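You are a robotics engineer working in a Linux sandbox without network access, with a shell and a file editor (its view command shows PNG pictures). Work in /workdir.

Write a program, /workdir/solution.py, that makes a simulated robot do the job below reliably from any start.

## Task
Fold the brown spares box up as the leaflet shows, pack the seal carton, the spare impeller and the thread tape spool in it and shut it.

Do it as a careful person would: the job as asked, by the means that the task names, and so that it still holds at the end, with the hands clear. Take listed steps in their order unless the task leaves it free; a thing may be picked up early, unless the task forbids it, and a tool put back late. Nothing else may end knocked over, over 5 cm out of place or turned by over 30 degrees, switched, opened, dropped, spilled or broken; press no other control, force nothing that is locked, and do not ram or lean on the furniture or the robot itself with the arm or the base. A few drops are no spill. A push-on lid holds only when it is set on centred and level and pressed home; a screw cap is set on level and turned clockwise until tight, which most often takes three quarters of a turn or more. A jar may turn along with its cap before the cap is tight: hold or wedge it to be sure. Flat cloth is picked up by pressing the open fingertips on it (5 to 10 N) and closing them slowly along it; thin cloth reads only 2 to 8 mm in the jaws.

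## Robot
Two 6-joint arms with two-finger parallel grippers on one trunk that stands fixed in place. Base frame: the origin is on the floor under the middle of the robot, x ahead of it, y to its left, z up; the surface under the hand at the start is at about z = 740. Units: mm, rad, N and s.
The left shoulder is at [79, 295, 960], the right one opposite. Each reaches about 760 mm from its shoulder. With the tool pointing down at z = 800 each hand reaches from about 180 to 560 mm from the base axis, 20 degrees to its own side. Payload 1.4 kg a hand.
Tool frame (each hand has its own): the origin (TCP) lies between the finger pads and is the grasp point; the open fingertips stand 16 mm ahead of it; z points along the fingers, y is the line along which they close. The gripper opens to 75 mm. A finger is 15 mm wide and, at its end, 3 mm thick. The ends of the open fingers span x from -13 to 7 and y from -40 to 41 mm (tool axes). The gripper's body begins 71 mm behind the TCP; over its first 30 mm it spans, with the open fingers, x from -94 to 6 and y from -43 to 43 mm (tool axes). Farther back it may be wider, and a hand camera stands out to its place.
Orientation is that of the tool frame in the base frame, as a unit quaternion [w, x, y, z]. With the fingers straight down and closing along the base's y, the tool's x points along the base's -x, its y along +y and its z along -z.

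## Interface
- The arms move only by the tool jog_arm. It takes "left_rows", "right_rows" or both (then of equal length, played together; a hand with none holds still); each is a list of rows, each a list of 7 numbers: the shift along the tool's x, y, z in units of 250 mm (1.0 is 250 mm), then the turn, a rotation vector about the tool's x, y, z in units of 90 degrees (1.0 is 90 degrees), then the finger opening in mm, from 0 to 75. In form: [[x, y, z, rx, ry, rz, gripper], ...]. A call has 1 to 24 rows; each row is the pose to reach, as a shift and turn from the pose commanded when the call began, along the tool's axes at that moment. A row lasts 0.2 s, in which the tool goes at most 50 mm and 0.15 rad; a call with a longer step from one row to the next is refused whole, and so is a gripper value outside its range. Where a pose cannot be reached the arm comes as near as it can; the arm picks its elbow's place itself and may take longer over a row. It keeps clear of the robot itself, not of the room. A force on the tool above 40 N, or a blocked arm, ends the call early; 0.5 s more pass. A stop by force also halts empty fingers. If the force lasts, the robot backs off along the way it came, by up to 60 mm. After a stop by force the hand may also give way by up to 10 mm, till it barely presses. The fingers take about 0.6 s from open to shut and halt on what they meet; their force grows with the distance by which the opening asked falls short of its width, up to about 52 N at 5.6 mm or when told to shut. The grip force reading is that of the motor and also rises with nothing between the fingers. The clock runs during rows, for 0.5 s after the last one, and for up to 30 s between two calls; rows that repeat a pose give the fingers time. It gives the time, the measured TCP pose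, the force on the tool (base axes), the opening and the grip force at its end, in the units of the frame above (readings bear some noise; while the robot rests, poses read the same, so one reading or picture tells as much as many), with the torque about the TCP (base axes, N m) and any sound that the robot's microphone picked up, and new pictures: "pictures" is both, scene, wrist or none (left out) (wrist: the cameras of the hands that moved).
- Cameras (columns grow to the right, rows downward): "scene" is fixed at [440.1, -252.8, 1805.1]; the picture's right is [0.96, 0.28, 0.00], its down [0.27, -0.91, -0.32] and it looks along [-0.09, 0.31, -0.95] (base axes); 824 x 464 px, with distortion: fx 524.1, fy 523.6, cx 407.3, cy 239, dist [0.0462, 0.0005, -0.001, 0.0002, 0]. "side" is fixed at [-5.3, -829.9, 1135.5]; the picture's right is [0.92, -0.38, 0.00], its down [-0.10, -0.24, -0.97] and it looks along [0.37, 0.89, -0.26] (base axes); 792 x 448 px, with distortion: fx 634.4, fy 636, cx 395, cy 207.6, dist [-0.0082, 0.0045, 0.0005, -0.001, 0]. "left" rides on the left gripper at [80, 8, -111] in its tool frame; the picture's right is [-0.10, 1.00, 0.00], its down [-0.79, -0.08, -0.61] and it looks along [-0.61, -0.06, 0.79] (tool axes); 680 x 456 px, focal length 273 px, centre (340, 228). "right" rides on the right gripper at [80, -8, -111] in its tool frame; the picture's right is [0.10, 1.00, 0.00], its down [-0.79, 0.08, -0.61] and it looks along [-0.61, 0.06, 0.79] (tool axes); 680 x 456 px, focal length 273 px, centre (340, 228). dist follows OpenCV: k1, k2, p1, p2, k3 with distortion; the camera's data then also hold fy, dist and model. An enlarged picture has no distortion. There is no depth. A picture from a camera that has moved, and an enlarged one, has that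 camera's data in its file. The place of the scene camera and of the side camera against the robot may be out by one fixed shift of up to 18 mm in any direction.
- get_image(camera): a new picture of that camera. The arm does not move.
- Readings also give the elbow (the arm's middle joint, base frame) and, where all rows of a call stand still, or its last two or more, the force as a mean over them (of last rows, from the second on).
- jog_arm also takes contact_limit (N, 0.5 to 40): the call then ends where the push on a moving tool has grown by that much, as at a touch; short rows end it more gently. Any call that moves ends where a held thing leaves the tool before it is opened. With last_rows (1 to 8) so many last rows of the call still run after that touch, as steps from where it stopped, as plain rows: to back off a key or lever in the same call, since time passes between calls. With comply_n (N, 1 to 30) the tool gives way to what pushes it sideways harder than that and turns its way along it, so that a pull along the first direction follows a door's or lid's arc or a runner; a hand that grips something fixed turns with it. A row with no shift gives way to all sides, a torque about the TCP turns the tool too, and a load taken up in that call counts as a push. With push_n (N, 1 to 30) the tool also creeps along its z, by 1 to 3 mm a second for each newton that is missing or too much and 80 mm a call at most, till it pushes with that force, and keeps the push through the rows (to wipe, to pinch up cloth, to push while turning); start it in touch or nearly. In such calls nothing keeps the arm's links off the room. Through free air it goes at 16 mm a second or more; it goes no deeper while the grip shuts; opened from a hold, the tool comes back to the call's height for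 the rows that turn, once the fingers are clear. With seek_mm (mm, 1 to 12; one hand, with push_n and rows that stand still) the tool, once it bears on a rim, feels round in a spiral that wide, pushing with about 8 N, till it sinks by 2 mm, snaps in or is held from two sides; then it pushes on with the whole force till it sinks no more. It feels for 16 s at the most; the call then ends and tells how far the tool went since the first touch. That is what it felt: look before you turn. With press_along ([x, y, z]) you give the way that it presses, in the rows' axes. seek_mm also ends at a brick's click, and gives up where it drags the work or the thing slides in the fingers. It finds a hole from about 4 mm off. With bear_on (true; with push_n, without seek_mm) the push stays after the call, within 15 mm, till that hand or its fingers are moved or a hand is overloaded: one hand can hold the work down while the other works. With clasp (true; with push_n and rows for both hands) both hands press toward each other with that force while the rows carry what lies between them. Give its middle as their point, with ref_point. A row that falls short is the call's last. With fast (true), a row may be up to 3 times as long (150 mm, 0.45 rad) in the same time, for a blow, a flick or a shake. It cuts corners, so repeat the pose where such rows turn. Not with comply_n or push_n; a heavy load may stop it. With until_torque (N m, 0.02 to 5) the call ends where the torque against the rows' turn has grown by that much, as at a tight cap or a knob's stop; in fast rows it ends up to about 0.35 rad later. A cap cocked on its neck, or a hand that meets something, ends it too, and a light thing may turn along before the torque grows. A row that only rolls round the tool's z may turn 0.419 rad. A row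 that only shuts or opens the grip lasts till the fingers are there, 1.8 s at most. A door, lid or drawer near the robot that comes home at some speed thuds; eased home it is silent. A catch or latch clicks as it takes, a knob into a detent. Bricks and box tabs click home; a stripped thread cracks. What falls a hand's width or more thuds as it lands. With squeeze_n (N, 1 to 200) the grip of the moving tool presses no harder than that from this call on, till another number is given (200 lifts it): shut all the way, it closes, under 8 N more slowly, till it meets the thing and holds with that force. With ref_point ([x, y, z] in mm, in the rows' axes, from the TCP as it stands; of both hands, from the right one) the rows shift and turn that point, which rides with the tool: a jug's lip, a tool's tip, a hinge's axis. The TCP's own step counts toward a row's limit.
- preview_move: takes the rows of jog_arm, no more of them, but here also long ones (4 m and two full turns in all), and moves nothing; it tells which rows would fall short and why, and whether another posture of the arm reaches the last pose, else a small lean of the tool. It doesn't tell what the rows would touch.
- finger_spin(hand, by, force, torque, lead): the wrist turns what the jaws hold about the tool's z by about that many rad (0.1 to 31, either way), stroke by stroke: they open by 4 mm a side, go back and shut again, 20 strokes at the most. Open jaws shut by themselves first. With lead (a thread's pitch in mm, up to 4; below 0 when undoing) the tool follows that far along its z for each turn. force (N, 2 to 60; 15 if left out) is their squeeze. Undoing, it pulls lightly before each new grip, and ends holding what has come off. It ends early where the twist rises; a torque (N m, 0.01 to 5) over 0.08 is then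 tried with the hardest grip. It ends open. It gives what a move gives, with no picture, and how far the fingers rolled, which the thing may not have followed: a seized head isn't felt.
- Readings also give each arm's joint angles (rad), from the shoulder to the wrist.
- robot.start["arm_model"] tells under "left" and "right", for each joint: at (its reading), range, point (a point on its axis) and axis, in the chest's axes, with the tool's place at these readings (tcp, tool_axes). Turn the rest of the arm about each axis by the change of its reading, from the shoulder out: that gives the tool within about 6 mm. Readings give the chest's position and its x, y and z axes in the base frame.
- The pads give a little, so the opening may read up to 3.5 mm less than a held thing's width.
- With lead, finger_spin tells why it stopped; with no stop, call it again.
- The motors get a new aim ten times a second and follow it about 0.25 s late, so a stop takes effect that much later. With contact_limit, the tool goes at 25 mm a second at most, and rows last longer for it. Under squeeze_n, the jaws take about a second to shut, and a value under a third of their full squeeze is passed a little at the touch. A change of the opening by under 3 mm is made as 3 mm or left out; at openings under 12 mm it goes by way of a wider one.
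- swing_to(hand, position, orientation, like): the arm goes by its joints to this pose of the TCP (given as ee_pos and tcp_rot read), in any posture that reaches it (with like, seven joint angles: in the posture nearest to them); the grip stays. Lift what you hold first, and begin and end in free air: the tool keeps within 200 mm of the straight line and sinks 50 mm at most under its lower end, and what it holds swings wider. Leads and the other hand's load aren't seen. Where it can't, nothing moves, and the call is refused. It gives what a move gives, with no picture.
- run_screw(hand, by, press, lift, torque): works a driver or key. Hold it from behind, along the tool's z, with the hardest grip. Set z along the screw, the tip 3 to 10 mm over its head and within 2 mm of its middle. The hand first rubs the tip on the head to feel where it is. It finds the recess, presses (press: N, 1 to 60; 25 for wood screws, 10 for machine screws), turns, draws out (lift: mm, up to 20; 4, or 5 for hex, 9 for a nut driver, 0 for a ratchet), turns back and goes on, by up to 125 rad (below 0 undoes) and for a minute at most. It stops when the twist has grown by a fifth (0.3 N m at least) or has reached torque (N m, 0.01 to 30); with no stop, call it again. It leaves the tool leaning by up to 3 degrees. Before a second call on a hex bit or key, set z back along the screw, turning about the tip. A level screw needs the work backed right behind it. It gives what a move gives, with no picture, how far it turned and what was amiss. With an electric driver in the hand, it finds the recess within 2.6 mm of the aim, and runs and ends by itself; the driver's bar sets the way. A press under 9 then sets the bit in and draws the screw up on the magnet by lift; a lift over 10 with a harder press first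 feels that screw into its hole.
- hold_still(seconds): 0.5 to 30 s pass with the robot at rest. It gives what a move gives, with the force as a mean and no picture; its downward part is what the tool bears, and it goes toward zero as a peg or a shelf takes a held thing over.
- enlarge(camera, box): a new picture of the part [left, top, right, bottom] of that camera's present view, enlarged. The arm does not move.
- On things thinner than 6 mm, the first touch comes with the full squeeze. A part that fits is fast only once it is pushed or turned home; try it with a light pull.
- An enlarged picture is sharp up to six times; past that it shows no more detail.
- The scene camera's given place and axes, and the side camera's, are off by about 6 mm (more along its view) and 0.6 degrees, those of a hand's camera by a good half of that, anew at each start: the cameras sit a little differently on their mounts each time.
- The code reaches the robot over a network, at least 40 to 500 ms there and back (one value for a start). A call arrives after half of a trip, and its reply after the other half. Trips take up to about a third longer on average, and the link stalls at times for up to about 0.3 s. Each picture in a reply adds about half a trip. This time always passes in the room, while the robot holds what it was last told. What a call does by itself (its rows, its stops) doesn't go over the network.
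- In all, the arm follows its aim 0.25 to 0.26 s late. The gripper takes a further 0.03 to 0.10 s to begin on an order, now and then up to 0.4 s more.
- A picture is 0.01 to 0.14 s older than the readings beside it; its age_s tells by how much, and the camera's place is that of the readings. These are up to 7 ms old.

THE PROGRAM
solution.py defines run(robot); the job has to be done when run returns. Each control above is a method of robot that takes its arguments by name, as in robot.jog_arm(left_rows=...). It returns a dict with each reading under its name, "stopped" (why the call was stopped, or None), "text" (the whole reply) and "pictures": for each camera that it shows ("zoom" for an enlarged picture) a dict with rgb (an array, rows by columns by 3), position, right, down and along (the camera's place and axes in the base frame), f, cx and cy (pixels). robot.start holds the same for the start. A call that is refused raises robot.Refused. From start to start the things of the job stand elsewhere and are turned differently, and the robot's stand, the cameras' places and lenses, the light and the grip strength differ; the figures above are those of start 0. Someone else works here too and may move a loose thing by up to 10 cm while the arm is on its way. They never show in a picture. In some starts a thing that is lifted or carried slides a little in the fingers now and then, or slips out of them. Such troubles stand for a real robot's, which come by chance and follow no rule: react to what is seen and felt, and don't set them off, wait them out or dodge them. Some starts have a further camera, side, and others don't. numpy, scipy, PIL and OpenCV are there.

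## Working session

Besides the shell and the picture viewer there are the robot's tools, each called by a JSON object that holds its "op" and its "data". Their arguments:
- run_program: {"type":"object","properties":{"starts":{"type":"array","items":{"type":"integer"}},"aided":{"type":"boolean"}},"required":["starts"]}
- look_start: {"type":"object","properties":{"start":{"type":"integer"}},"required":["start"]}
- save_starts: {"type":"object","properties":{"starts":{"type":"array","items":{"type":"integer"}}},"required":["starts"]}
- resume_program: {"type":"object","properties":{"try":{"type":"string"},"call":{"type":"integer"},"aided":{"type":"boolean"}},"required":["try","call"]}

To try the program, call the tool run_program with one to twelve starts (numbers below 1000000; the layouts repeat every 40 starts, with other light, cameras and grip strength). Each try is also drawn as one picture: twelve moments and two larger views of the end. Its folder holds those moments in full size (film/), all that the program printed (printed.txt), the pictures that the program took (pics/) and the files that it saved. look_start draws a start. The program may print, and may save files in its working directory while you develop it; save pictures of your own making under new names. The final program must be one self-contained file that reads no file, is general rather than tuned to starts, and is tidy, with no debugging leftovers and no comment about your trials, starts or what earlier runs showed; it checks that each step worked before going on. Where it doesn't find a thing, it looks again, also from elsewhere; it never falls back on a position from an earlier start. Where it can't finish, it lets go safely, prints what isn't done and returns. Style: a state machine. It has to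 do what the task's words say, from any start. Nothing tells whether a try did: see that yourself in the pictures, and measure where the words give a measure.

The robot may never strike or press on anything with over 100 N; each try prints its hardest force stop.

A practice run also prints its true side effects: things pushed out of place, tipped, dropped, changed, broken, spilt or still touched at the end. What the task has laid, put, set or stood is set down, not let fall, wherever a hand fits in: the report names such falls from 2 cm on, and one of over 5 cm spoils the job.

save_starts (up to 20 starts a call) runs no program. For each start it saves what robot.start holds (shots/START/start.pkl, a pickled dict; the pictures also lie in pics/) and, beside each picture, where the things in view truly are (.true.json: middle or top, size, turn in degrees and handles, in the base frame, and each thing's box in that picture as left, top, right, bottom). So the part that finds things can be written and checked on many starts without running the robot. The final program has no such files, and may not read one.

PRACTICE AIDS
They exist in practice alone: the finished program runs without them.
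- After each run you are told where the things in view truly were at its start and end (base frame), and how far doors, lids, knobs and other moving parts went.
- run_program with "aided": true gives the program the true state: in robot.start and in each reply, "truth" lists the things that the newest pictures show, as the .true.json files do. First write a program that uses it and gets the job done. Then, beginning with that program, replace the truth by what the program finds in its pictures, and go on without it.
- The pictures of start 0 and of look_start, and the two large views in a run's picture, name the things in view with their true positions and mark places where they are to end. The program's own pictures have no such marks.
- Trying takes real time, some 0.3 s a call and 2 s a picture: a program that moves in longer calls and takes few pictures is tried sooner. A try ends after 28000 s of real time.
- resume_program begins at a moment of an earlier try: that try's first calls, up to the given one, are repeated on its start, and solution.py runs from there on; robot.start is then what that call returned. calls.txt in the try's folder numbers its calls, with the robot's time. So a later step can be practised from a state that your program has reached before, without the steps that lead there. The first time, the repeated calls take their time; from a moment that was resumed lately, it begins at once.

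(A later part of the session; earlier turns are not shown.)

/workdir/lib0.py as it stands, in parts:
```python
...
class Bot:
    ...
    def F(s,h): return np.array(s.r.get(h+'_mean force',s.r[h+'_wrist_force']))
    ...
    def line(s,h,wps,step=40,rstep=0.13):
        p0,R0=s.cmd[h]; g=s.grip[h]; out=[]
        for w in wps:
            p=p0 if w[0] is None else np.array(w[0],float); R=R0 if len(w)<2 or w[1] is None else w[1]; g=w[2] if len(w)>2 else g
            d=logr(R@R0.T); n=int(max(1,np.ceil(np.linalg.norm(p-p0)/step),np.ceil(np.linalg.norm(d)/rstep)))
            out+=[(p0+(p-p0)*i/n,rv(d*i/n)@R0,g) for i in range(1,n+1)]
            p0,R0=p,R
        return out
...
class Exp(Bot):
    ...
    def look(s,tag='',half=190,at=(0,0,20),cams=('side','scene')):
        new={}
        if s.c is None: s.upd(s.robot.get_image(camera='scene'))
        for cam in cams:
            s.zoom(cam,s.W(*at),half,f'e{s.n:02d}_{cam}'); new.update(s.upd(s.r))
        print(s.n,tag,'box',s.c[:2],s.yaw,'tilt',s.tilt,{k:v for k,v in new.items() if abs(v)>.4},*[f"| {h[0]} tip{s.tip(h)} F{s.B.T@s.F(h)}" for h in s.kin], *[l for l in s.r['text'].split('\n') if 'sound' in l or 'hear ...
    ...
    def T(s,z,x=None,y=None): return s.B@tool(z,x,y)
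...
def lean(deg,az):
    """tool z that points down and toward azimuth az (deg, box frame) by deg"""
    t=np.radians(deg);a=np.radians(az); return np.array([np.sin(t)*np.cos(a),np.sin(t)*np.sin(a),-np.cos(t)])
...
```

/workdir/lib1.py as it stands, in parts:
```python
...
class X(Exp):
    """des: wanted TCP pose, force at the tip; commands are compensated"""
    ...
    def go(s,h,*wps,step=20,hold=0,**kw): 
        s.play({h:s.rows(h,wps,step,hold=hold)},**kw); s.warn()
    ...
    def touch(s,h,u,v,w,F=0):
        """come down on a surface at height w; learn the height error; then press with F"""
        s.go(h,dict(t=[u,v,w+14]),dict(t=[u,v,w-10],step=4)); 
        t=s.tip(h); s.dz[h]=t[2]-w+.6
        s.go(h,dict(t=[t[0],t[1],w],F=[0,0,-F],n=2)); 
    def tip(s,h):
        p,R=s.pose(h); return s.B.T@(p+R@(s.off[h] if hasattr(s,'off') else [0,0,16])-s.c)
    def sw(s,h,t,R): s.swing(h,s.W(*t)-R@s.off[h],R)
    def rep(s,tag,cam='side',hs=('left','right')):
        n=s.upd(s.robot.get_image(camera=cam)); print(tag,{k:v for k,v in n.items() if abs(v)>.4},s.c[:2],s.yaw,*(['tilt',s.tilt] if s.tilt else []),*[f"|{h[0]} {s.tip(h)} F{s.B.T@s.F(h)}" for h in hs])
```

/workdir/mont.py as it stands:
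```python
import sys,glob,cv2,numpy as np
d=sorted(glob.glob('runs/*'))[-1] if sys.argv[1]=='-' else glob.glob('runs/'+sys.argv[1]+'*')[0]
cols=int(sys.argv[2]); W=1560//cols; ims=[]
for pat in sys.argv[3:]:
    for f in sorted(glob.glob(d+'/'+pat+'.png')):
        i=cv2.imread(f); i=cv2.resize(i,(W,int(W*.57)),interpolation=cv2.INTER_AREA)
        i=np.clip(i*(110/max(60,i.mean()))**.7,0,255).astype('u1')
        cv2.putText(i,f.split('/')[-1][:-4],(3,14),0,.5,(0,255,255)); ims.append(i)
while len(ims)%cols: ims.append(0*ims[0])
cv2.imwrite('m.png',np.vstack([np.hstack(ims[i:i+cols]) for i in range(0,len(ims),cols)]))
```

{"op": "run_program", "data": {"starts": [8,11], "aided": true}}

```text
start 8: the program ran to its end; ended at 48 s after 41 calls; force stops 0; side effects: none; picture: runs/020_start8/film.png
truly, at the start (base frame, mm): brown spares box middle [289.0, 144.0, 741.0], turned -2.0 degrees; seal carton middle [404.0, -82.0, 752.0], turned -87.0 degrees; brown spares box inside top [289.0, 146.0, 743.0], turned -2.0 degrees; spare impeller middle [283.0, -108.0, 751.0], turned 29.0 degrees; thread tape spool middle [533.0, -60.0, 749.0], turned 134.0 degrees; brown spares box right side middle [403.0, 139.0, 741.0], turned to -0.0 degrees (shut 90.0, open 0.0); brown spares box inner wall middle [283.0, -11.0, 741.0], turned to -0.0 degrees (shut 90.0, open 0.0); brown spares box right back ear middle [407.0, 232.0, 741.0], turned to 0.0 degrees (shut 90.0, open 0.0); brown spares box back wall middle [293.0, 238.0, 741.0], turned to -0.0 degrees (shut 90.0, open 0.0); brown spares box wall top middle [284.0, 19.0, 741.0], turned to -0.0 degrees (shut 90.0, open 0.0); brown spares box right front ear middle [399.0, 47.0, 741.0],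 turned to -0.0 degrees (shut 90.0, open 0.0); brown spares box front wall middle [285.0, 50.0, 741.0], turned to -0.0 degrees (shut 90.0, open 0.0); brown spares box right lid wing middle [399.0, 326.0, 741.0], turned to 0.0 degrees (shut 90.0, open 0.0); brown spares box lid middle [297.0, 327.0, 741.0], turned to -0.0 degrees (shut 90.0, open 0.0); brown spares box left side middle [175.0, 149.0, 741.0], turned to -0.0 degrees (shut 90.0, open 0.0); leaflet middle [605.0, 262.0, 873.0], turned -84.0 degrees
truly, at the end (base frame, mm): brown spares box middle [258.0, 150.0, 741.0], turned -6.0 degrees; seal carton middle [404.0, -82.0, 752.0], turned -87.0 degrees; brown spares box inside top [258.0, 152.0, 743.0], turned -6.0 degrees; spare impeller middle [283.0, -108.0, 751.0], turned 29.0 degrees; thread tape spool middle [533.0, -60.0, 749.0], turned 134.0 degrees; brown spares box right side middle [372.0, 138.0, 742.0], turned to 0.1 degrees (shut 90.0, open 0.0); brown spares box right back ear middle [381.0, 230.0, 742.0], turned to 0.1 degrees (shut 90.0, open 0.0); brown spares box right front ear middle [362.0, 46.0, 742.0], turned to 0.0 degrees (shut 90.0, open 0.0); brown spares box back wall middle [268.0, 244.0, 742.0], turned to 0.0 degrees (shut 90.0, open 0.0); brown spares box front wall middle [248.0, 56.0, 742.0], turned to 0.0 degrees (shut 90.0, open 0.0); brown spares box wall top middle [245.0, 25.0, 742.0], turned to 0.0 degrees (shut 90.0, open 0.0); brown spares box inner wall middle [242.0, -5.0, 742.0], turned to 0.0 degrees (shut 90.0, open 0.0); brown spares box left side middle [144.0, 162.0, 741.0], turned to 0.0 degrees (shut 90.0, open 0.0); brown spares box right lid wing middle [379.0, 325.0, 742.0], turned to 0.0 degrees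 (shut 90.0, open 0.0); brown spares box lid middle [277.0, 332.0, 742.0], turned to -0.0 degrees (shut 90.0, open 0.0); brown spares box left back ear middle [154.0, 254.0, 742.0], turned to 0.1 degrees (shut 90.0, open 0.0)
truly, parts that move: brown spares box right side turns from 90 (shut) to 0 (open) degrees: -0 at the start, -0 to 0.1 on the way, 0.1 at the end; brown spares box inner wall turns from 90 (shut) to 0 (open) degrees: -0 at the start, -0 to -0 on the way, 0 at the end; brown spares box right back ear turns from 90 (shut) to 0 (open) degrees: 0 at the start, 0 to 0.1 on the way, 0.1 at the end; brown spares box back wall turns from 90 (shut) to 0 (open) degrees: -0 at the start, -0 to 0.1 on the way, 0 at the end; brown spares box wall top turns from 90 (shut) to 0 (open) degrees: -0 at the start, -0 to -0 on the way, 0 at the end; brown spares box right front ear turns from 90 (shut) to 0 (open) degrees: -0 at the start, -0 to -0 on the way, 0 at the end; brown spares box front wall turns from 90 (shut) to 0 (open) degrees: -0 at the start, -0 to -0 on the way, 0 at the end; brown spares box right lid wing turns from 90 (shut) to 0 (open) degrees: 0 at the start, 0 to 0 on the way, 0 at the end
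0  box [289. 144.] -2.0 tilt 0 {} | l tip[ 71.5  21.  196.5] F[ 0.1  0.6 -0.2] | r tip[  38.6 -233.2  196.5] F[ 0.2 -0.8 -0.7]
down {} [289. 144.] -2.0 |l [108.6  -1.2   1.9] F[2.1 1.  8.6]
M [-1.1 32.   2. ]
1  box [289. 144.] -2.0 tilt 0 {} | l tip[108.6  -1.2   1.9] F[2.1 1.  8.6] | r tip[  38.7 -233.4  196.5] F[ 0.4 -0.3 -0.3]
shut {} [300. 142.] -1.0 |l [81.5 -1.1 -0.1] F[-1.   0.3 10.1]
gap 0.0 45.6 M [-4.  -0.1 -4. ]
2  box [300. 142.] -1.0 tilt 0 {} | l tip[81.5 -1.1 -0.1] F[-1.   0.3 10.1] | r tip[  23.6 -232.2  196.5] F[-0.  -0.1  0. ]
5 {} [300. 142.] -1.0 |l [80.6 -0.7 -0.6] F[-1.  -0.1 13.9]
   gap 0.0 45.8 M [-8.1  3.9  0. ]
8 {} [300. 142.] -1.0 |l [80.4 -0.5 -1.2] F[-1.4 -0.6 14.1]
   gap 0.0 45.4 M [-11.   -0.2  -1. ]
11 {} [300. 142.] -1.0 |l [80.6 -0.1 -1.6] F[-0.5 -0.2 14.5]
   gap 0.0 45.4 M [-6.1  3.9  1. ]
15 {} [300. 142.] -1.0 |l [80.4 -0.2 -2.1] F[-1.6 -1.1 15.1]
   gap 0.0 44.8 M [-7.  -1.1 -1. ]
3  box [300. 142.] -1.0 tilt 0 {} | l tip[80.4 -0.2 -2.1] F[-1.6 -1.1 15.1] | r tip[  23.6 -232.2  196.5] F[ 0.4  0.1 -0.8]
20 {} [300. 142.] -1.0 |l [80.6  0.1 -2.4] F[-1.5 -1.1 15.5]
   gap 0.0 44.8 M [-8.  -0.1 -1. ]
25 {} [300. 142.] -1.0 |l [81.   0.3 -3.1] F[-2.5 -1.4 15.9]
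   gap 0.0 45.4 M [-11.   -2.2  -5. ]
30 {} [300. 142.] -1.0 |l [81.   0.6 -4. ] F[-3.7 -1.2 17.2]
   gap 0.0 45.3 M [-8.9 -3.2 -3. ]
40 {} [300. 142.] -1.0 |l [81.7  0.6 -5.4] F[-6.  -1.9 18.4]
   gap 0.0 45.2 M [-11.8  -9.2  -4. ]
4  box [300. 142.] -1.0 tilt 0 {} | l tip[81.7  0.6 -5.4] F[-6.  -1.9 18.4] | r tip[  23.6 -232.2  196.5] F[ 0.7 -0.3 -0.1]
50 {} [300. 142.] -1.0 |l [82.7  1.1 -6.4] F[-5.3 -1.1 17.9]
   gap 0.0 44.9 M [-11.8 -11.2  -5. ]
60 {} [300. 142.] -1.0 |l [84.1  0.8 -6.7] F[-5.  -1.1 16.8]
   gap 0.0 44.7 M [ -7.8 -11.1  -4. ]
5  box [300. 142.] -1.0 tilt 0 {} | l tip[84.1  0.8 -6.7] F[-5.  -1.1 16.8] | r tip[  23.6 -232.2  196.6] F[-1.5  0.2  0.2] left hand out of reach, approached as far as the arm can: row 2 (row 2: the arm would meet the robot's body; short by 5.0 mm and 0.087 rad)
open {} [300. 142.] -1.0 |l [102.4   0.1  24.9] F[-5.9  0.1 25. ]
off {} [258. 150.] -6.0 |l [74.6  2.6 33.4] F[ 0.7  0.1 -1.1] |r [  86.3 -232.9  196.6] F[-0.2  0.2  0.3]
later {} [258. 150.] -6.0 |l [74.6  2.6 33.4] F[ 0.7  0.1 -1.1] |r [  86.3 -232.9  196.6] F[-0.2  0.2  0.3]

start 11: the program ran to its end; ended at 40 s after 41 calls; force stops 0; side effects: sp box is still touched; sp box front is still touched; picture: runs/020_start11/film.png
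truly, at the start (base frame, mm): brown spares box middle [313.0, 235.0, 741.0], turned -1.0 degrees; seal carton middle [301.0, -77.0, 752.0], turned -96.0 degrees; brown spares box inside top [313.0, 237.0, 743.0], turned -1.0 degrees; spare impeller middle [355.0, -182.0, 751.0], turned 112.0 degrees; thread tape spool middle [480.0, -58.0, 749.0], turned -35.0 degrees; brown spares box back wall middle [314.0, 330.0, 741.0], turned to -0.0 degrees (shut 90.0, open 0.0); brown spares box inner wall middle [311.0, 80.0, 741.0], turned to -0.0 degrees (shut 90.0, open 0.0); brown spares box left side middle [199.0, 236.0, 741.0], turned to -0.0 degrees (shut 90.0, open 0.0); brown spares box front wall middle [312.0, 141.0, 741.0], turned to -0.0 degrees (shut 90.0, open 0.0); brown spares box right side middle [427.0, 234.0, 741.0], turned to -0.0 degrees (shut 90.0, open 0.0); brown spares box left back ear middle [200.0, 329.0, 741.0], turned to 0.0 degrees (shut 90.0, open 0.0); brown spares box right back ear middle [428.0, 327.0, 741.0], turned to 0.0 degrees (shut 90.0, open 0.0); brown spares box wall top middle [312.0, 110.0, 741.0], turned to -0.0 degrees (shut 90.0, open 0.0); brown spares box left front ear middle [198.0, 144.0, 741.0], turned to -0.0 degrees (shut 90.0, open 0.0); brown spares box right front ear middle [426.0, 142.0, 741.0], turned to -0.0 degrees (shut 90.0, open 0.0); brown spares box lid middle [314.0, 419.0, 741.0], turned to -0.0 degrees (shut 90.0, open 0.0)
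truly, at the end (base frame, mm): brown spares box middle [279.0, 239.0, 758.0], turned 0.0 degrees; seal carton middle [301.0, -77.0, 752.0], turned -96.0 degrees; brown spares box inside top [279.0, 241.0, 759.0], turned 0.0 degrees; spare impeller middle [355.0, -182.0, 751.0], turned 112.0 degrees; thread tape spool middle [480.0, -58.0, 749.0], turned -35.0 degrees; brown spares box right side middle [393.0, 240.0, 761.0], turned to 0.7 degrees (shut 90.0, open 0.0); brown spares box right front ear middle [393.0, 148.0, 775.0], turned to 0.0 degrees (shut 90.0, open 0.0); brown spares box right back ear middle [393.0, 331.0, 748.0], turned to 1.3 degrees (shut 90.0, open 0.0); brown spares box front wall middle [279.0, 146.0, 772.0], turned to 0.1 degrees (shut 90.0, open 0.0); brown spares box back wall middle [279.0, 332.0, 746.0], turned to 5.1 degrees (shut 90.0, open 0.0); brown spares box wall top middle [279.0, 115.0, 777.0], turned to -0.0 degrees (shut 90.0, open 0.0); brown spares box inner wall middle [279.0, 85.0, 781.0], turned to -0.0 degrees (shut 90.0, open 0.0); brown spares box right lid wing middle [381.0, 425.0, 747.0], turned to 0.0 degrees (shut 90.0, open 0.0); brown spares box left side middle [165.0, 238.0, 754.0], turned to -0.0 degrees (shut 90.0, open 0.0); brown spares box lid middle [278.0, 421.0, 744.0], turned to 3.6 degrees (shut 90.0, open 0.0); brown spares box left front ear middle [165.0, 147.0, 768.0], turned to 0.1 degrees (shut 90.0, open 0.0)
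truly, parts that move: brown spares box back wall turns from 90 (shut) to 0 (open) degrees: -0 at the start, -0 to 5.1 on the way, 5.1 at the end; brown spares box inner wall turns from 90 (shut) to 0 (open) degrees: -0 at the start, -0 to -0 on the way, -0 at the end; brown spares box left side turns from 90 (shut) to 0 (open) degrees: -0 at the start, -0 to -0 on the way, -0 at the end; brown spares box front wall turns from 90 (shut) to 0 (open) degrees: -0 at the start, -0 to 0.2 on the way, 0.1 at the end; brown spares box right side turns from 90 (shut) to 0 (open) degrees: -0 at the start, -0 to 1.1 on the way, 0.7 at the end; brown spares box left back ear turns from 90 (shut) to 0 (open) degrees: 0 at the start, 0 to 0.3 on the way, 0.3 at the end; brown spares box right back ear turns from 90 (shut) to 0 (open) degrees: 0 at the start, 0 to 1.3 on the way, 1.3 at the end; brown spares box wall top turns from 90 (shut) to 0 (open) degrees: -0 at the start, -0 to -0 on the way, -0 at the end
0  box [313. 235.] -1.0 tilt 0 {} | l tip[ -7.6  15.3 230.4] F[0.2 0.3 0.1] | r tip[  14.  -318.   197.3] F[-0.4 -0.4  0. ]
down {} [313. 235.] -1.0 |l [108.   -2.3   0.5] F[2.2 1.5 9.3]
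M [-0.5 29.   0. ]
1  box [313. 235.] -1.0 tilt 0 {} | l tip[108.   -2.3   0.5] F[2.2 1.5 9.3] | r tip[  14.1 -318.1  197.3] F[-0.1 -0.2 -0.1]
shut {} [313. 235.] 0.0 |l [105.5  -4.1   0.2] F[1.6 0.8 9.5]
gap 67.0 7.3 M [-3. 30.  1.]
2  box [313. 235.] 0.0 tilt 0 {} | l tip[105.5  -4.1   0.2] F[1.6 0.8 9.5] | r tip[   8.6 -318.3  197.3] F[-0.  -0.2 -0.1]
5 {'R': 1.1} [315. 235.] 0.0 |l [64.4 -3.5 -0.3] F[-0.8  1.1 10.1]
   gap 53.6 0.3 M [-6. 35. -9.]
8 {'R': 0.7} [317. 234.] 0.0 |l [55.1 -1.1 -1.2] F[-1.8 -0.5 13.2]
   gap 32.9 0.7 M [-5. 27. -2.]
11 {'R': 0.7} [319. 234.] 0.0 |l [45.8 -0.6 -2. ] F[-2.6 -2.2 14.9]
   gap 12.7 1.4 M [-8. 18. -7.]
15 {'R': 0.7} [322. 234.] 0.0 |l [38.9 -0.2 -4. ] F[-1.8 -1.4 13.6]
   gap 0.0 37.1 M [-7.  8.  1.]
3  box [322. 234.] 0.0 tilt 0 {'R': 0.7} | l tip[38.9 -0.2 -4. ] F[-1.8 -1.4 13.6] | r tip[  -0.4 -317.3  197.3] F[-0.7  0.5  0.4]
20 {'R': 0.7} [322. 234.] 0.0 |l [39.  -0.4 -6.2] F[-2.1 -1.3 15.5]
   gap 0.0 37.0 M [-8.  7. -4.]
25 {'R': 0.7} [322. 234.] 0.0 |l [39.5 -0.8 -8.6] F[-1.9 -1.7 15.9]
   gap 0.0 36.7 M [-12.   4.  -5.]
30 {'R': 0.7} [322. 234.] 0.0 |l [ 40.2  -0.8 -10.2] F[-1.6 -1.5 12.9]
   gap 0.0 36.4 M [-10.   5.  -2.]
40 {'R': 0.7} [322. 234.] 0.0 |l [ 41.3  -0.5 -14.9] F[-1.8 -0.6 13.1]
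   gap 0.0 36.7 M [-14.  -3.  -1.]
4  box [322. 234.] 0.0 tilt 0 {'R': 0.7} | l tip[ 41.3  -0.5 -14.9] F[-1.8 -0.6 13.1] | r tip[  -0.4 -317.3  197.3] F[-0.3  0.1  0.1]
50 {'R': 0.7} [322. 234.] 0.0 |l [ 43.3   0.2 -18.6] F[ 0.1 -1.7 10.1]
   gap 0.0 36.6 M [-9. -7.  0.]
60 {'R': 0.7} [322. 234.] 0.0 |l [ 44.3   1.5 -21.8] F[ 0.7 -2.   8.9]
   gap 0.0 36.6 M [-6. -7.  2.]
5  box [322. 234.] 0.0 tilt 0 {'R': 0.7} | l tip[ 44.3   1.5 -21.8] F[ 0.7 -2.   8.9] | r tip[  -0.4 -317.3  197.3] F[-0.4  0.2 -0.8]
open {'R': 0.7} [322. 234.] 0.0 |l [65.6 -1.1  5.8] F[-1.2 -0.7 17.3]
off {'R': 0.7, 'RB': 1.3, 'B': 5.1, 'lid': 3.6} [279. 239.] 0.0 tilt 9 |l [70.7 -3.4 30.9] F[ 1.   0.3 -1.4] |r [  42.6 -322.2  197.3] F[-0.8  0.4 -0.7]
later {'R': 0.7, 'RB': 1.3, 'B': 5.1, 'lid': 3.6} [279. 239.] 0.0 tilt 9 |l [70.7 -3.4 30.9] F[ 1.   0.3 -1.4] |r [  42.6 -322.2  197.3] F[-0.8  0.4 -0.7]
```

```bash
cd /workdir && ls runs/020_start11 runs/020_start11/pics | head -50; python3 mont.py 020_start11 3 'e0[1-5]_side'
```

```text
runs/020_start11:
calls.txt
e00_scene.png
e00_side.png
e01_side.png
e02_side.png
e03_side.png
e04_side.png
e05_side.png
film
film.png
pics
printed.txt
solution.py

runs/020_start11/pics:
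000_left.json
000_left.png
000_right.json
000_right.png
000_scene.json
000_scene.png
000_side.json
000_side.png
001_scene.json
001_scene.png
002_zoom.json
002_zoom.png
003_zoom.json
003_zoom.png
009_side.json
009_side.png
010_zoom.json
010_zoom.png
011_left.json
011_left.png
013_side.json
013_side.png
014_zoom.json
014_zoom.png
016_side.json
016_side.png
018_side.json
018_side.png
020_side.json
020_side.png
023_side.json
023_side.png
024_zoom.json
024_zoom.png
```

View /workdir/m.png

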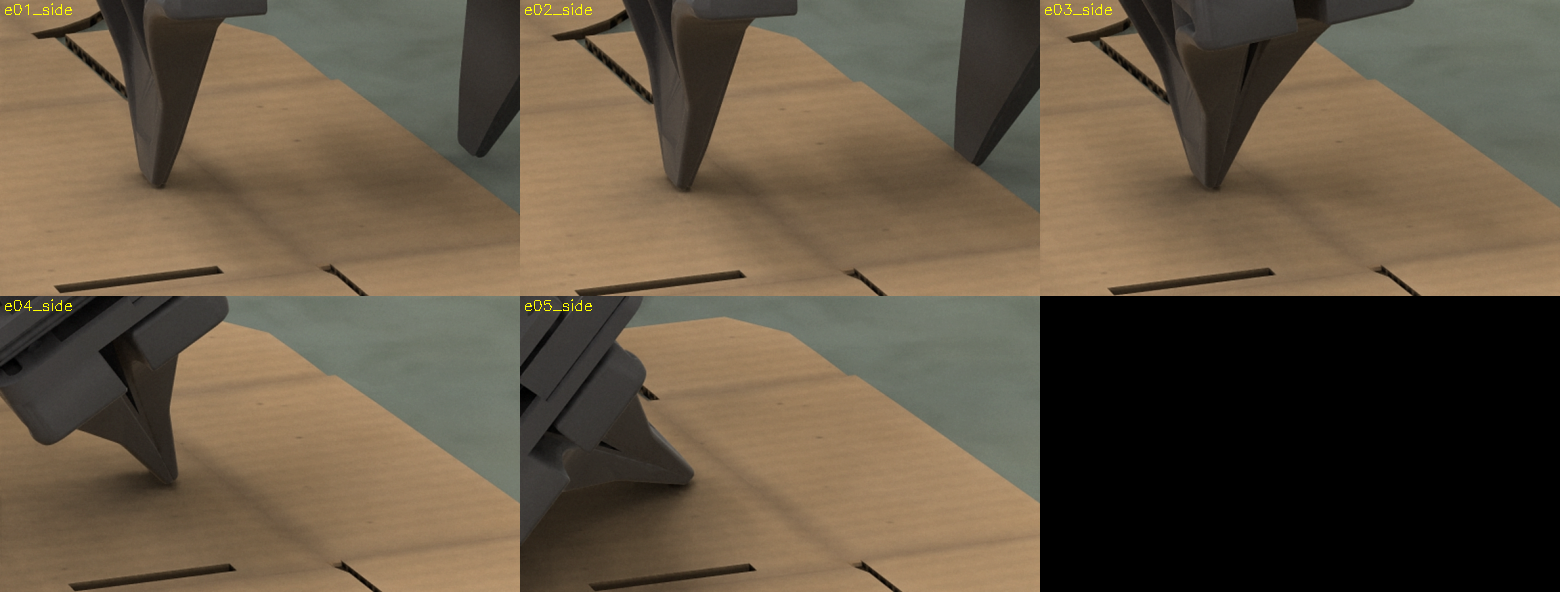

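View /workdir/runs/020_start11/film.png

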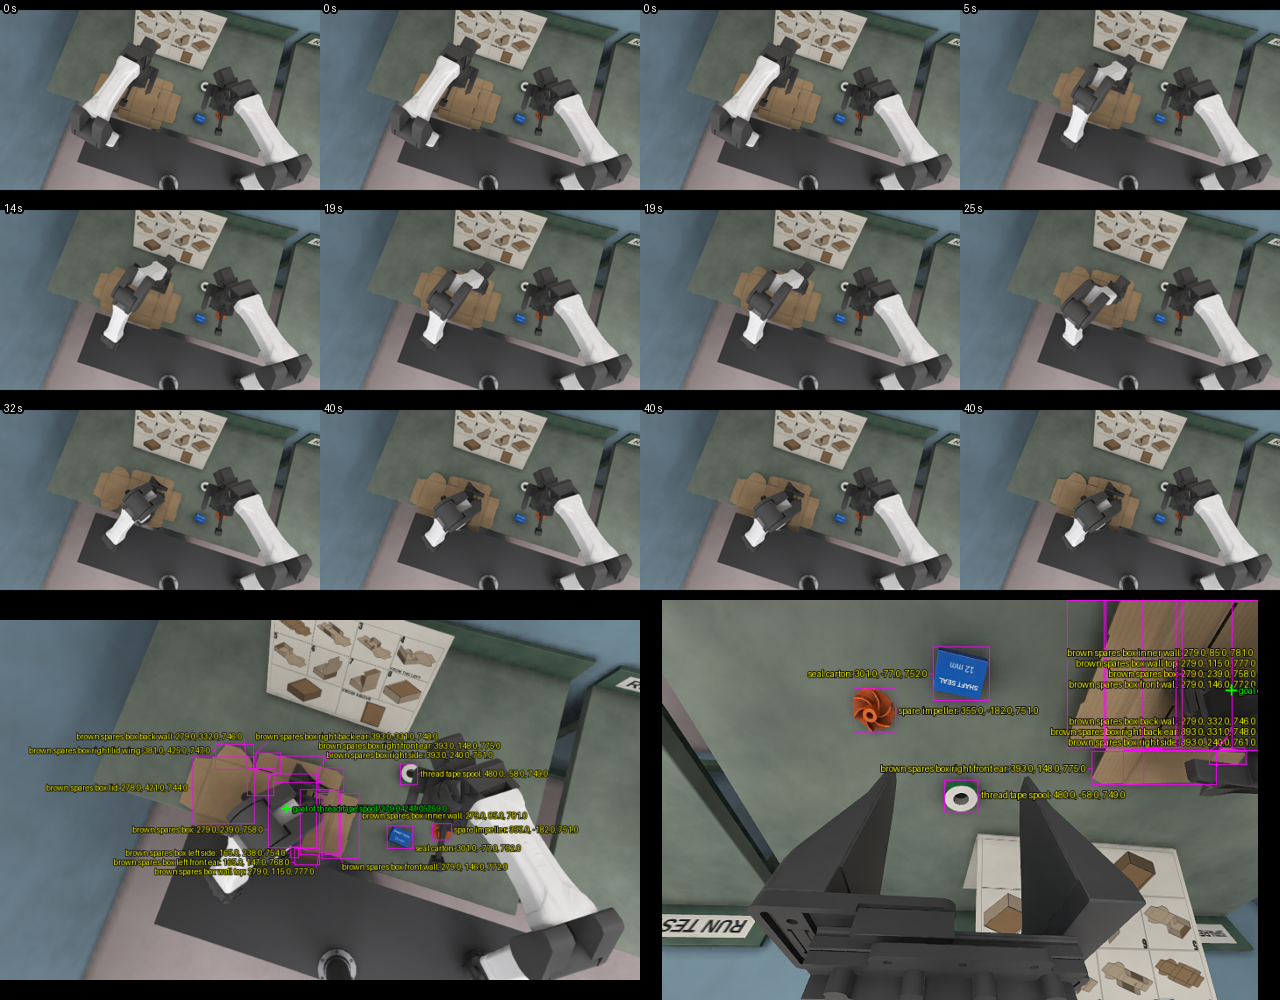

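```bash
cd /workdir && cat > solution.py <<'E'
import sys; sys.path.insert(0,'/workdir')
from lib1 import *
def run(robot):
    b=X(robot); V=0; L='left'
    def RR(a): return b.T(lean(a,0),x=[0,1,0])
    def M(): return (b.B.T@b.r['left_moment'])[1]
    b.sw(L,[110,V,80],RR(0))
    for N in (4,8,2):
        a=0; b.off[L]=np.array([0,0,16.])
        b.go(L,dict(t=[111,V,25],R=RR(a),g=75,n=4),squeeze_n=N)
        b.touch(L,111,V,2,15)
        for i in range(4):
            m=M(); print('a',a,'M',m,b.F(L),b.tip(L))
            if abs(m)<.08: break
            a-=m*8; b.dz[L]=b.tip(L)[2]-2+2; b.go(L,dict(t=[111,V,2],R=RR(a),n=2),hold=1)
        b.go(L,dict(g=0,n=5),squeeze_n=N); gap=b.r['left_finger_gap']; b.rep('shut',hs=[L]); print('gap',gap,b.r['left_gripper_force'],'M',M())
        if gap<40: b.go(L,dict(F=[0,0,0]),dict(t=[111,V,30])); continue
        s=np.sign(-(b.B.T@RR(a))[0,1]); b.off[L]=np.array([0,s*(gap/2+1),16.])
        b.go(L,dict(R=RR(a+35),n=6)); b.rep('tilt',hs=[L]); print('   gap',b.r['left_finger_gap'],b.r['left_gripper_force'],'M',M()); b.look(half=60,at=(110,V,15),cams=['side'])
        if b.ang['R']>10:
            b.go(L,dict(R=RR(a+50),n=4)); b.rep('tilt',hs=[L]); b.look(half=60,at=(110,V,15),cams=['side'])
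            b.go(L,dict(F=[0,0,0]),dict(t=[75,V,20]),dict(t=[60,V,80],g=75),step=10); b.rep('off'); robot.hold_still(seconds=5); b.rep('later'); return
        b.go(L,dict(F=[0,0,0]),dict(t=[75,V,30]),step=10); b.rep('off')
E
python3 dry.py 11
```

```text
dry ok []
```

{"op": "run_program", "data": {"starts": [11], "aided": true}}

```text
start 11: the program ran to its end; ended at 53 s after 37 calls; force stops 0; side effects: none; picture: runs/021_start11/film.png
truly, at the start (base frame, mm): brown spares box middle [313.0, 235.0, 741.0], turned -1.0 degrees; seal carton middle [301.0, -77.0, 752.0], turned -96.0 degrees; brown spares box inside top [313.0, 237.0, 743.0], turned -1.0 degrees; spare impeller middle [355.0, -182.0, 751.0], turned 112.0 degrees; thread tape spool middle [480.0, -58.0, 749.0], turned -35.0 degrees; brown spares box back wall middle [314.0, 330.0, 741.0], turned to -0.0 degrees (shut 90.0, open 0.0); brown spares box inner wall middle [311.0, 80.0, 741.0], turned to -0.0 degrees (shut 90.0, open 0.0); brown spares box left side middle [199.0, 236.0, 741.0], turned to -0.0 degrees (shut 90.0, open 0.0); brown spares box front wall middle [312.0, 141.0, 741.0], turned to -0.0 degrees (shut 90.0, open 0.0); brown spares box right side middle [427.0, 234.0, 741.0], turned to -0.0 degrees (shut 90.0, open 0.0); brown spares box left back ear middle [200.0, 329.0, 741.0], turned to 0.0 degrees (shut 90.0, open 0.0); brown spares box right back ear middle [428.0, 327.0, 741.0], turned to 0.0 degrees (shut 90.0, open 0.0); brown spares box wall top middle [312.0, 110.0, 741.0], turned to -0.0 degrees (shut 90.0, open 0.0); brown spares box left front ear middle [198.0, 144.0, 741.0], turned to -0.0 degrees (shut 90.0, open 0.0);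 brown spares box right front ear middle [426.0, 142.0, 741.0], turned to -0.0 degrees (shut 90.0, open 0.0); brown spares box lid middle [314.0, 419.0, 741.0], turned to -0.0 degrees (shut 90.0, open 0.0)
truly, at the end (base frame, mm): brown spares box middle [316.0, 235.0, 741.0], turned 0.0 degrees; seal carton middle [301.0, -77.0, 752.0], turned -96.0 degrees; brown spares box inside top [316.0, 237.0, 743.0], turned 0.0 degrees; spare impeller middle [355.0, -182.0, 751.0], turned 112.0 degrees; thread tape spool middle [480.0, -58.0, 749.0], turned -35.0 degrees; brown spares box right side middle [428.0, 235.0, 752.0], turned to 22.4 degrees (shut 90.0, open 0.0); brown spares box right back ear middle [428.0, 328.0, 752.0], turned to 0.3 degrees (shut 90.0, open 0.0); brown spares box right front ear middle [428.0, 142.0, 752.0], turned to 0.1 degrees (shut 90.0, open 0.0); brown spares box back wall middle [316.0, 329.0, 741.0], turned to -0.0 degrees (shut 90.0, open 0.0); brown spares box front wall middle [316.0, 141.0, 742.0], turned to 0.0 degrees (shut 90.0, open 0.0); brown spares box wall top middle [316.0, 110.0, 742.0], turned to 0.0 degrees (shut 90.0, open 0.0); brown spares box inner wall middle [316.0, 80.0, 742.0], turned to 0.0 degrees (shut 90.0, open 0.0); brown spares box left side middle [202.0, 235.0, 742.0], turned to 0.0 degrees (shut 90.0, open 0.0); brown spares box right lid wing middle [419.0, 421.0, 742.0], turned to 0.1 degrees (shut 90.0, open 0.0); brown spares box lid middle [316.0, 418.0, 742.0], turned to 0.0 degrees (shut 90.0, open 0.0); brown spares box left back ear middle [202.0, 328.0, 742.0], turned to 0.0 degrees (shut 90.0, open 0.0)
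truly, parts that move: brown spares box back wall turns from 90 (shut) to 0 (open) degrees: -0 at the start, -0 to 0.1 on the way, -0 at the end; brown spares box inner wall turns from 90 (shut) to 0 (open) degrees: -0 at the start, -0 to -0 on the way, 0 at the end; brown spares box left side turns from 90 (shut) to 0 (open) degrees: -0 at the start, -0 to -0 on the way, 0 at the end; brown spares box front wall turns from 90 (shut) to 0 (open) degrees: -0 at the start, -0 to -0 on the way, 0 at the end; brown spares box right side turns from 90 (shut) to 0 (open) degrees: -0 at the start, -0 to 50.1 on the way, 22.4 at the end; brown spares box left back ear turns from 90 (shut) to 0 (open) degrees: 0 at the start, 0 to 0 on the way, 0 at the end; brown spares box right back ear turns from 90 (shut) to 0 (open) degrees: 0 at the start, 0 to 0.3 on the way, 0.3 at the end; brown spares box wall top turns from 90 (shut) to 0 (open) degrees: -0 at the start, -0 to -0 on the way, 0 at the end
0  box [313. 235.] -1.0 tilt 0 {} | l tip[ -7.6  15.3 230.4] F[0.2 0.3 0.1] | r tip[  14.  -318.   197.3] F[-0.4 -0.4  0. ]
a 0 M -0.38098926854566567 [-1.4  2.1  9.6] [109.6  -1.2  -0.8]
a 3.0479141483653254 M 0.5693896140460245 [ 3.1 -0.4 13.8] [110.2  -1.5   1.2]
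a -1.5072027640028707 M -0.43045808111036676 [-3.   1.  12.6] [110.3   0.6  -0.4]
a 1.9364618848800634 M 0.5599147092875791 [ 3.7  0.2 13.1] [110.1  -1.8   0. ]
shut {} [317. 234.] 0.0 |l [115.7  -2.5  -1.4] F[ 0.6  0.2 12.2]
gap 45.6 7.8 M 0.1
tilt {} [315. 234.] 0.0 |l [76.6 -3.7 -3.2] F[ 3.4 -0.3  8.6]
   gap 15.8 0.1 M -0.11
1  box [315. 235.] 0.0 tilt 0 {} | l tip[76.6 -4.7 -3.2] F[ 3.4 -0.3  8.6] | r tip[   6.6 -318.3  197.3] F[0.3 1.5 0.7]
off {} [315. 235.] 0.0 |l [74.3  0.8 28.2] F[ 1.3 -0.3 -0.2] |r [   6.6 -318.3  197.3] F[ 0.   0.1 -0.5]
a 0 M -0.4 [ 0.5 -0.8 14.2] [109.7   0.6  -1.1]
a 3.2 M 0.53 [ 4.1 -0.6 14.1] [109.2  -1.7   1. ]
a -1.04 M -0.53 [-2.5  0.6 12.1] [109.4   0.5  -0.9]
a 3.2 M 0.57 [ 3.4 -0.5 15.1] [109.   -2.3   0.7]
shut {} [317. 235.] 0.0 |l [113.7  -1.9  -1.4] F[ 0.4  0.3 12.6]
gap 51.1 6.9 M 0.09
tilt {'R': 34.8} [317. 235.] 0.0 |l [82.9 -3.6  4.1] F[ 1.7 -0.7 12.1]
   gap 51.1 7.1 M 0.34
2  box [317. 235.] 0.0 tilt 0 {'R': 34.8} | l tip[82.9 -3.6  4.1] F[ 1.7 -0.7 12.1] | r tip[   4.6 -318.3  197.3] F[-0.9 -0.1 -0.5]
tilt {'R': 50.1} [317. 235.] 0.0 |l [80.1 -1.7  3.5] F[-4.3 -2.  20.3]
3  box [317. 235.] 0.0 tilt 0 {'R': 50.1} | l tip[80.1 -1.7  3.5] F[-4.3 -2.  20.3] | r tip[   4.6 -318.3  197.3] F[ 0.2  0.8 -0.7]
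off {'R': 22.4} [316. 235.] 0.0 |l [60.2  0.9 81.9] F[ 0.8  0.  -1.3] |r [   5.6 -318.3  197.3] F[-0.7 -0.1  0.2]
later {'R': 22.4} [316. 235.] 0.0 |l [60.2  0.9 81.9] F[ 0.8  0.  -1.3] |r [   5.6 -318.3  197.3] F[-0.7 -0.1  0.2]
```

```bash
cd /workdir
python3 mont.py 021_start11 3 'e0[1-5]_side'
```

```text
(no output)
```

View /workdir/m.png

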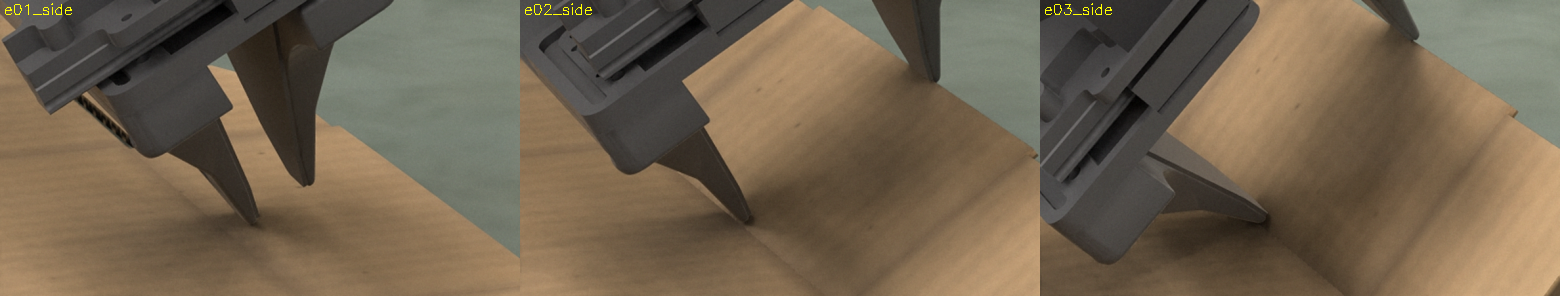

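```bash
cd /workdir && cat top.py; cat reach.py | head -30; python3 - <<'E'
import json
t=json.load(open('shots/1/pics/000_scene.true.json'))
for x in t['things']:
    if x['name'] in('leaflet','seal carton','brown spares box','brown spares box lid'): print(x)
print([k for k in t])
E
```

```text
import pickle,numpy as np,cv2,json
def ortho(P,z=740,S=.3):
    xs=np.arange(950,50,-1/S); ys=np.arange(700,-560,-1/S); Y,X=np.meshgrid(ys,xs)
    D=np.stack([X,Y,0*X+z],-1)-P['position']; d=D@P['along']; a=D@P['right']/d; b=D@P['down']/d
    k=P['dist']; r2=a*a+b*b; f=1+k[0]*r2+k[1]*r2*r2
    return cv2.remap(P['rgb'][...,::-1].copy(),(P['cx']+P['f']*a*f).astype('f4'),(P['cy']+P['fy']*b*f).astype('f4'),1)
I=[]
for s in range(40):
    o=ortho(pickle.load(open(f'shots/{s}/start.pkl','rb'))['pictures']['scene'],S=.25); cv2.putText(o,str(s),(2,14),0,.5,(0,255,255))
    cv2.drawMarker(o,(175,int((950-380)*.25)),(0,0,255),0,10); I.append(o)
cv2.imwrite('m.png',np.vstack([np.hstack(I[i:i+6]) if i<36 else np.hstack(I[36:]+[0*I[0]]*2) for i in range(0,40,6)]))
from lib0 import *
st=pickle.load(open('shots/0/start.pkl','rb')); k=Kin(st,'left')
q=np.array([0,0,0,0,np.pi/2,0]); p,R,P,A=k.fk(q,True); print(P,A.round(3).tolist(),p,R.round(3).tolist())
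for zt in (740,800,900):
  for roll in (0,90,180):
    s=''
    for tilt in (-30,-15,0,15,30,45,60,75):
        ok=[]
        for r in range(100,800,10):
            R=tool(lean(tilt,0),y=[0,1,0])@Rz(np.radians(roll if roll<180 else 115)); p=np.array([60+r,300,zt])-16*R[:,2]
            q,e=k.ik(p,R,[0,1.0,1.5,.5,1.57,-np.radians(roll if roll<180 else 115)])
            if e<1: ok.append(r)
        s+=f' {tilt}:{(ok[0],ok[-1]) if ok else None}'
    print(zt,roll,s)
{'name': 'brown spares box', 'centre': [460.0, 70.0, 741.0], 'size': [173.0, 133.0, 3.0], 'yaw': 3.0, 'tilt': 0, 'foot_top_z': [740.0, 743.0], 'box': [373, 265, 450, 322]}
{'name': 'seal carton', 'centre': [306.0, -259.0, 752.0], 'size': [55.0, 40.0, 24.0], 'yaw': -40.0, 'tilt': 0, 'foot_top_z': [740.0, 764.0], 'box': [468, 147, 496, 176]}
{'name': 'brown spares box lid', 'centre': [452.0, 254.0, 741.0], 'moves': 'turns', 'axis': [1.0, 0.05, 0.0], 'pivot': [455.0, 192.0, 741.0], 'now': -0.0, 'shut_open': [90.0, 0.0], 'box': [373, 347, 450, 408]}
['time_s', 'things']
```

```bash
cd /workdir && python3 - <<'E'
import pickle,numpy as np,cv2,json
def ortho(P,z=740,S=.3):
    xs=np.arange(1000,50,-1/S); ys=np.arange(700,-560,-1/S); Y,X=np.meshgrid(ys,xs)
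    D=np.stack([X,Y,0*X+z],-1)-P['position']; d=D@P['along']; a=D@P['right']/d; b=D@P['down']/d
    k=P['dist']; r2=a*a+b*b; f=1+k[0]*r2+k[1]*r2*r2
    return cv2.remap(P['rgb'][...,::-1].copy(),(P['cx']+P['f']*a*f).astype('f4'),(P['cy']+P['fy']*b*f).astype('f4'),1)
I=[];S=.24
for s in range(40):
    o=ortho(pickle.load(open(f'shots/{s}/start.pkl','rb'))['pictures']['scene'],S=S); o=np.clip(o*(105/o[o.sum(2)>0].mean()),0,255).astype('u1'); cv2.putText(o,str(s),(2,14),0,.5,(0,255,255))
    for x in range(200,900,100): cv2.line(o,(int(700*S)-3,int((1000-x)*S)),(int(700*S)+3,int((1000-x)*S)),(0,0,255) if x==400 else (255,255,0))
    I.append(o)
cv2.imwrite('m.png',np.vstack([np.hstack(I[i:i+6]) if i<36 else np.hstack(I[36:]+[0*I[0]]*2) for i in range(0,40,6)]))
import glob
for s in range(40):
    L=[x for f in glob.glob(f'shots/{s}/pics/*.true.json') for x in json.load(open(f))['things'] if x['name']=='leaflet']
    print(s,[int(v) for v in L[0]['centre'][:2]],int(L[0]['yaw']),end='; ') if L else None
E
```

```text
8 [605, 262] -84; 
```

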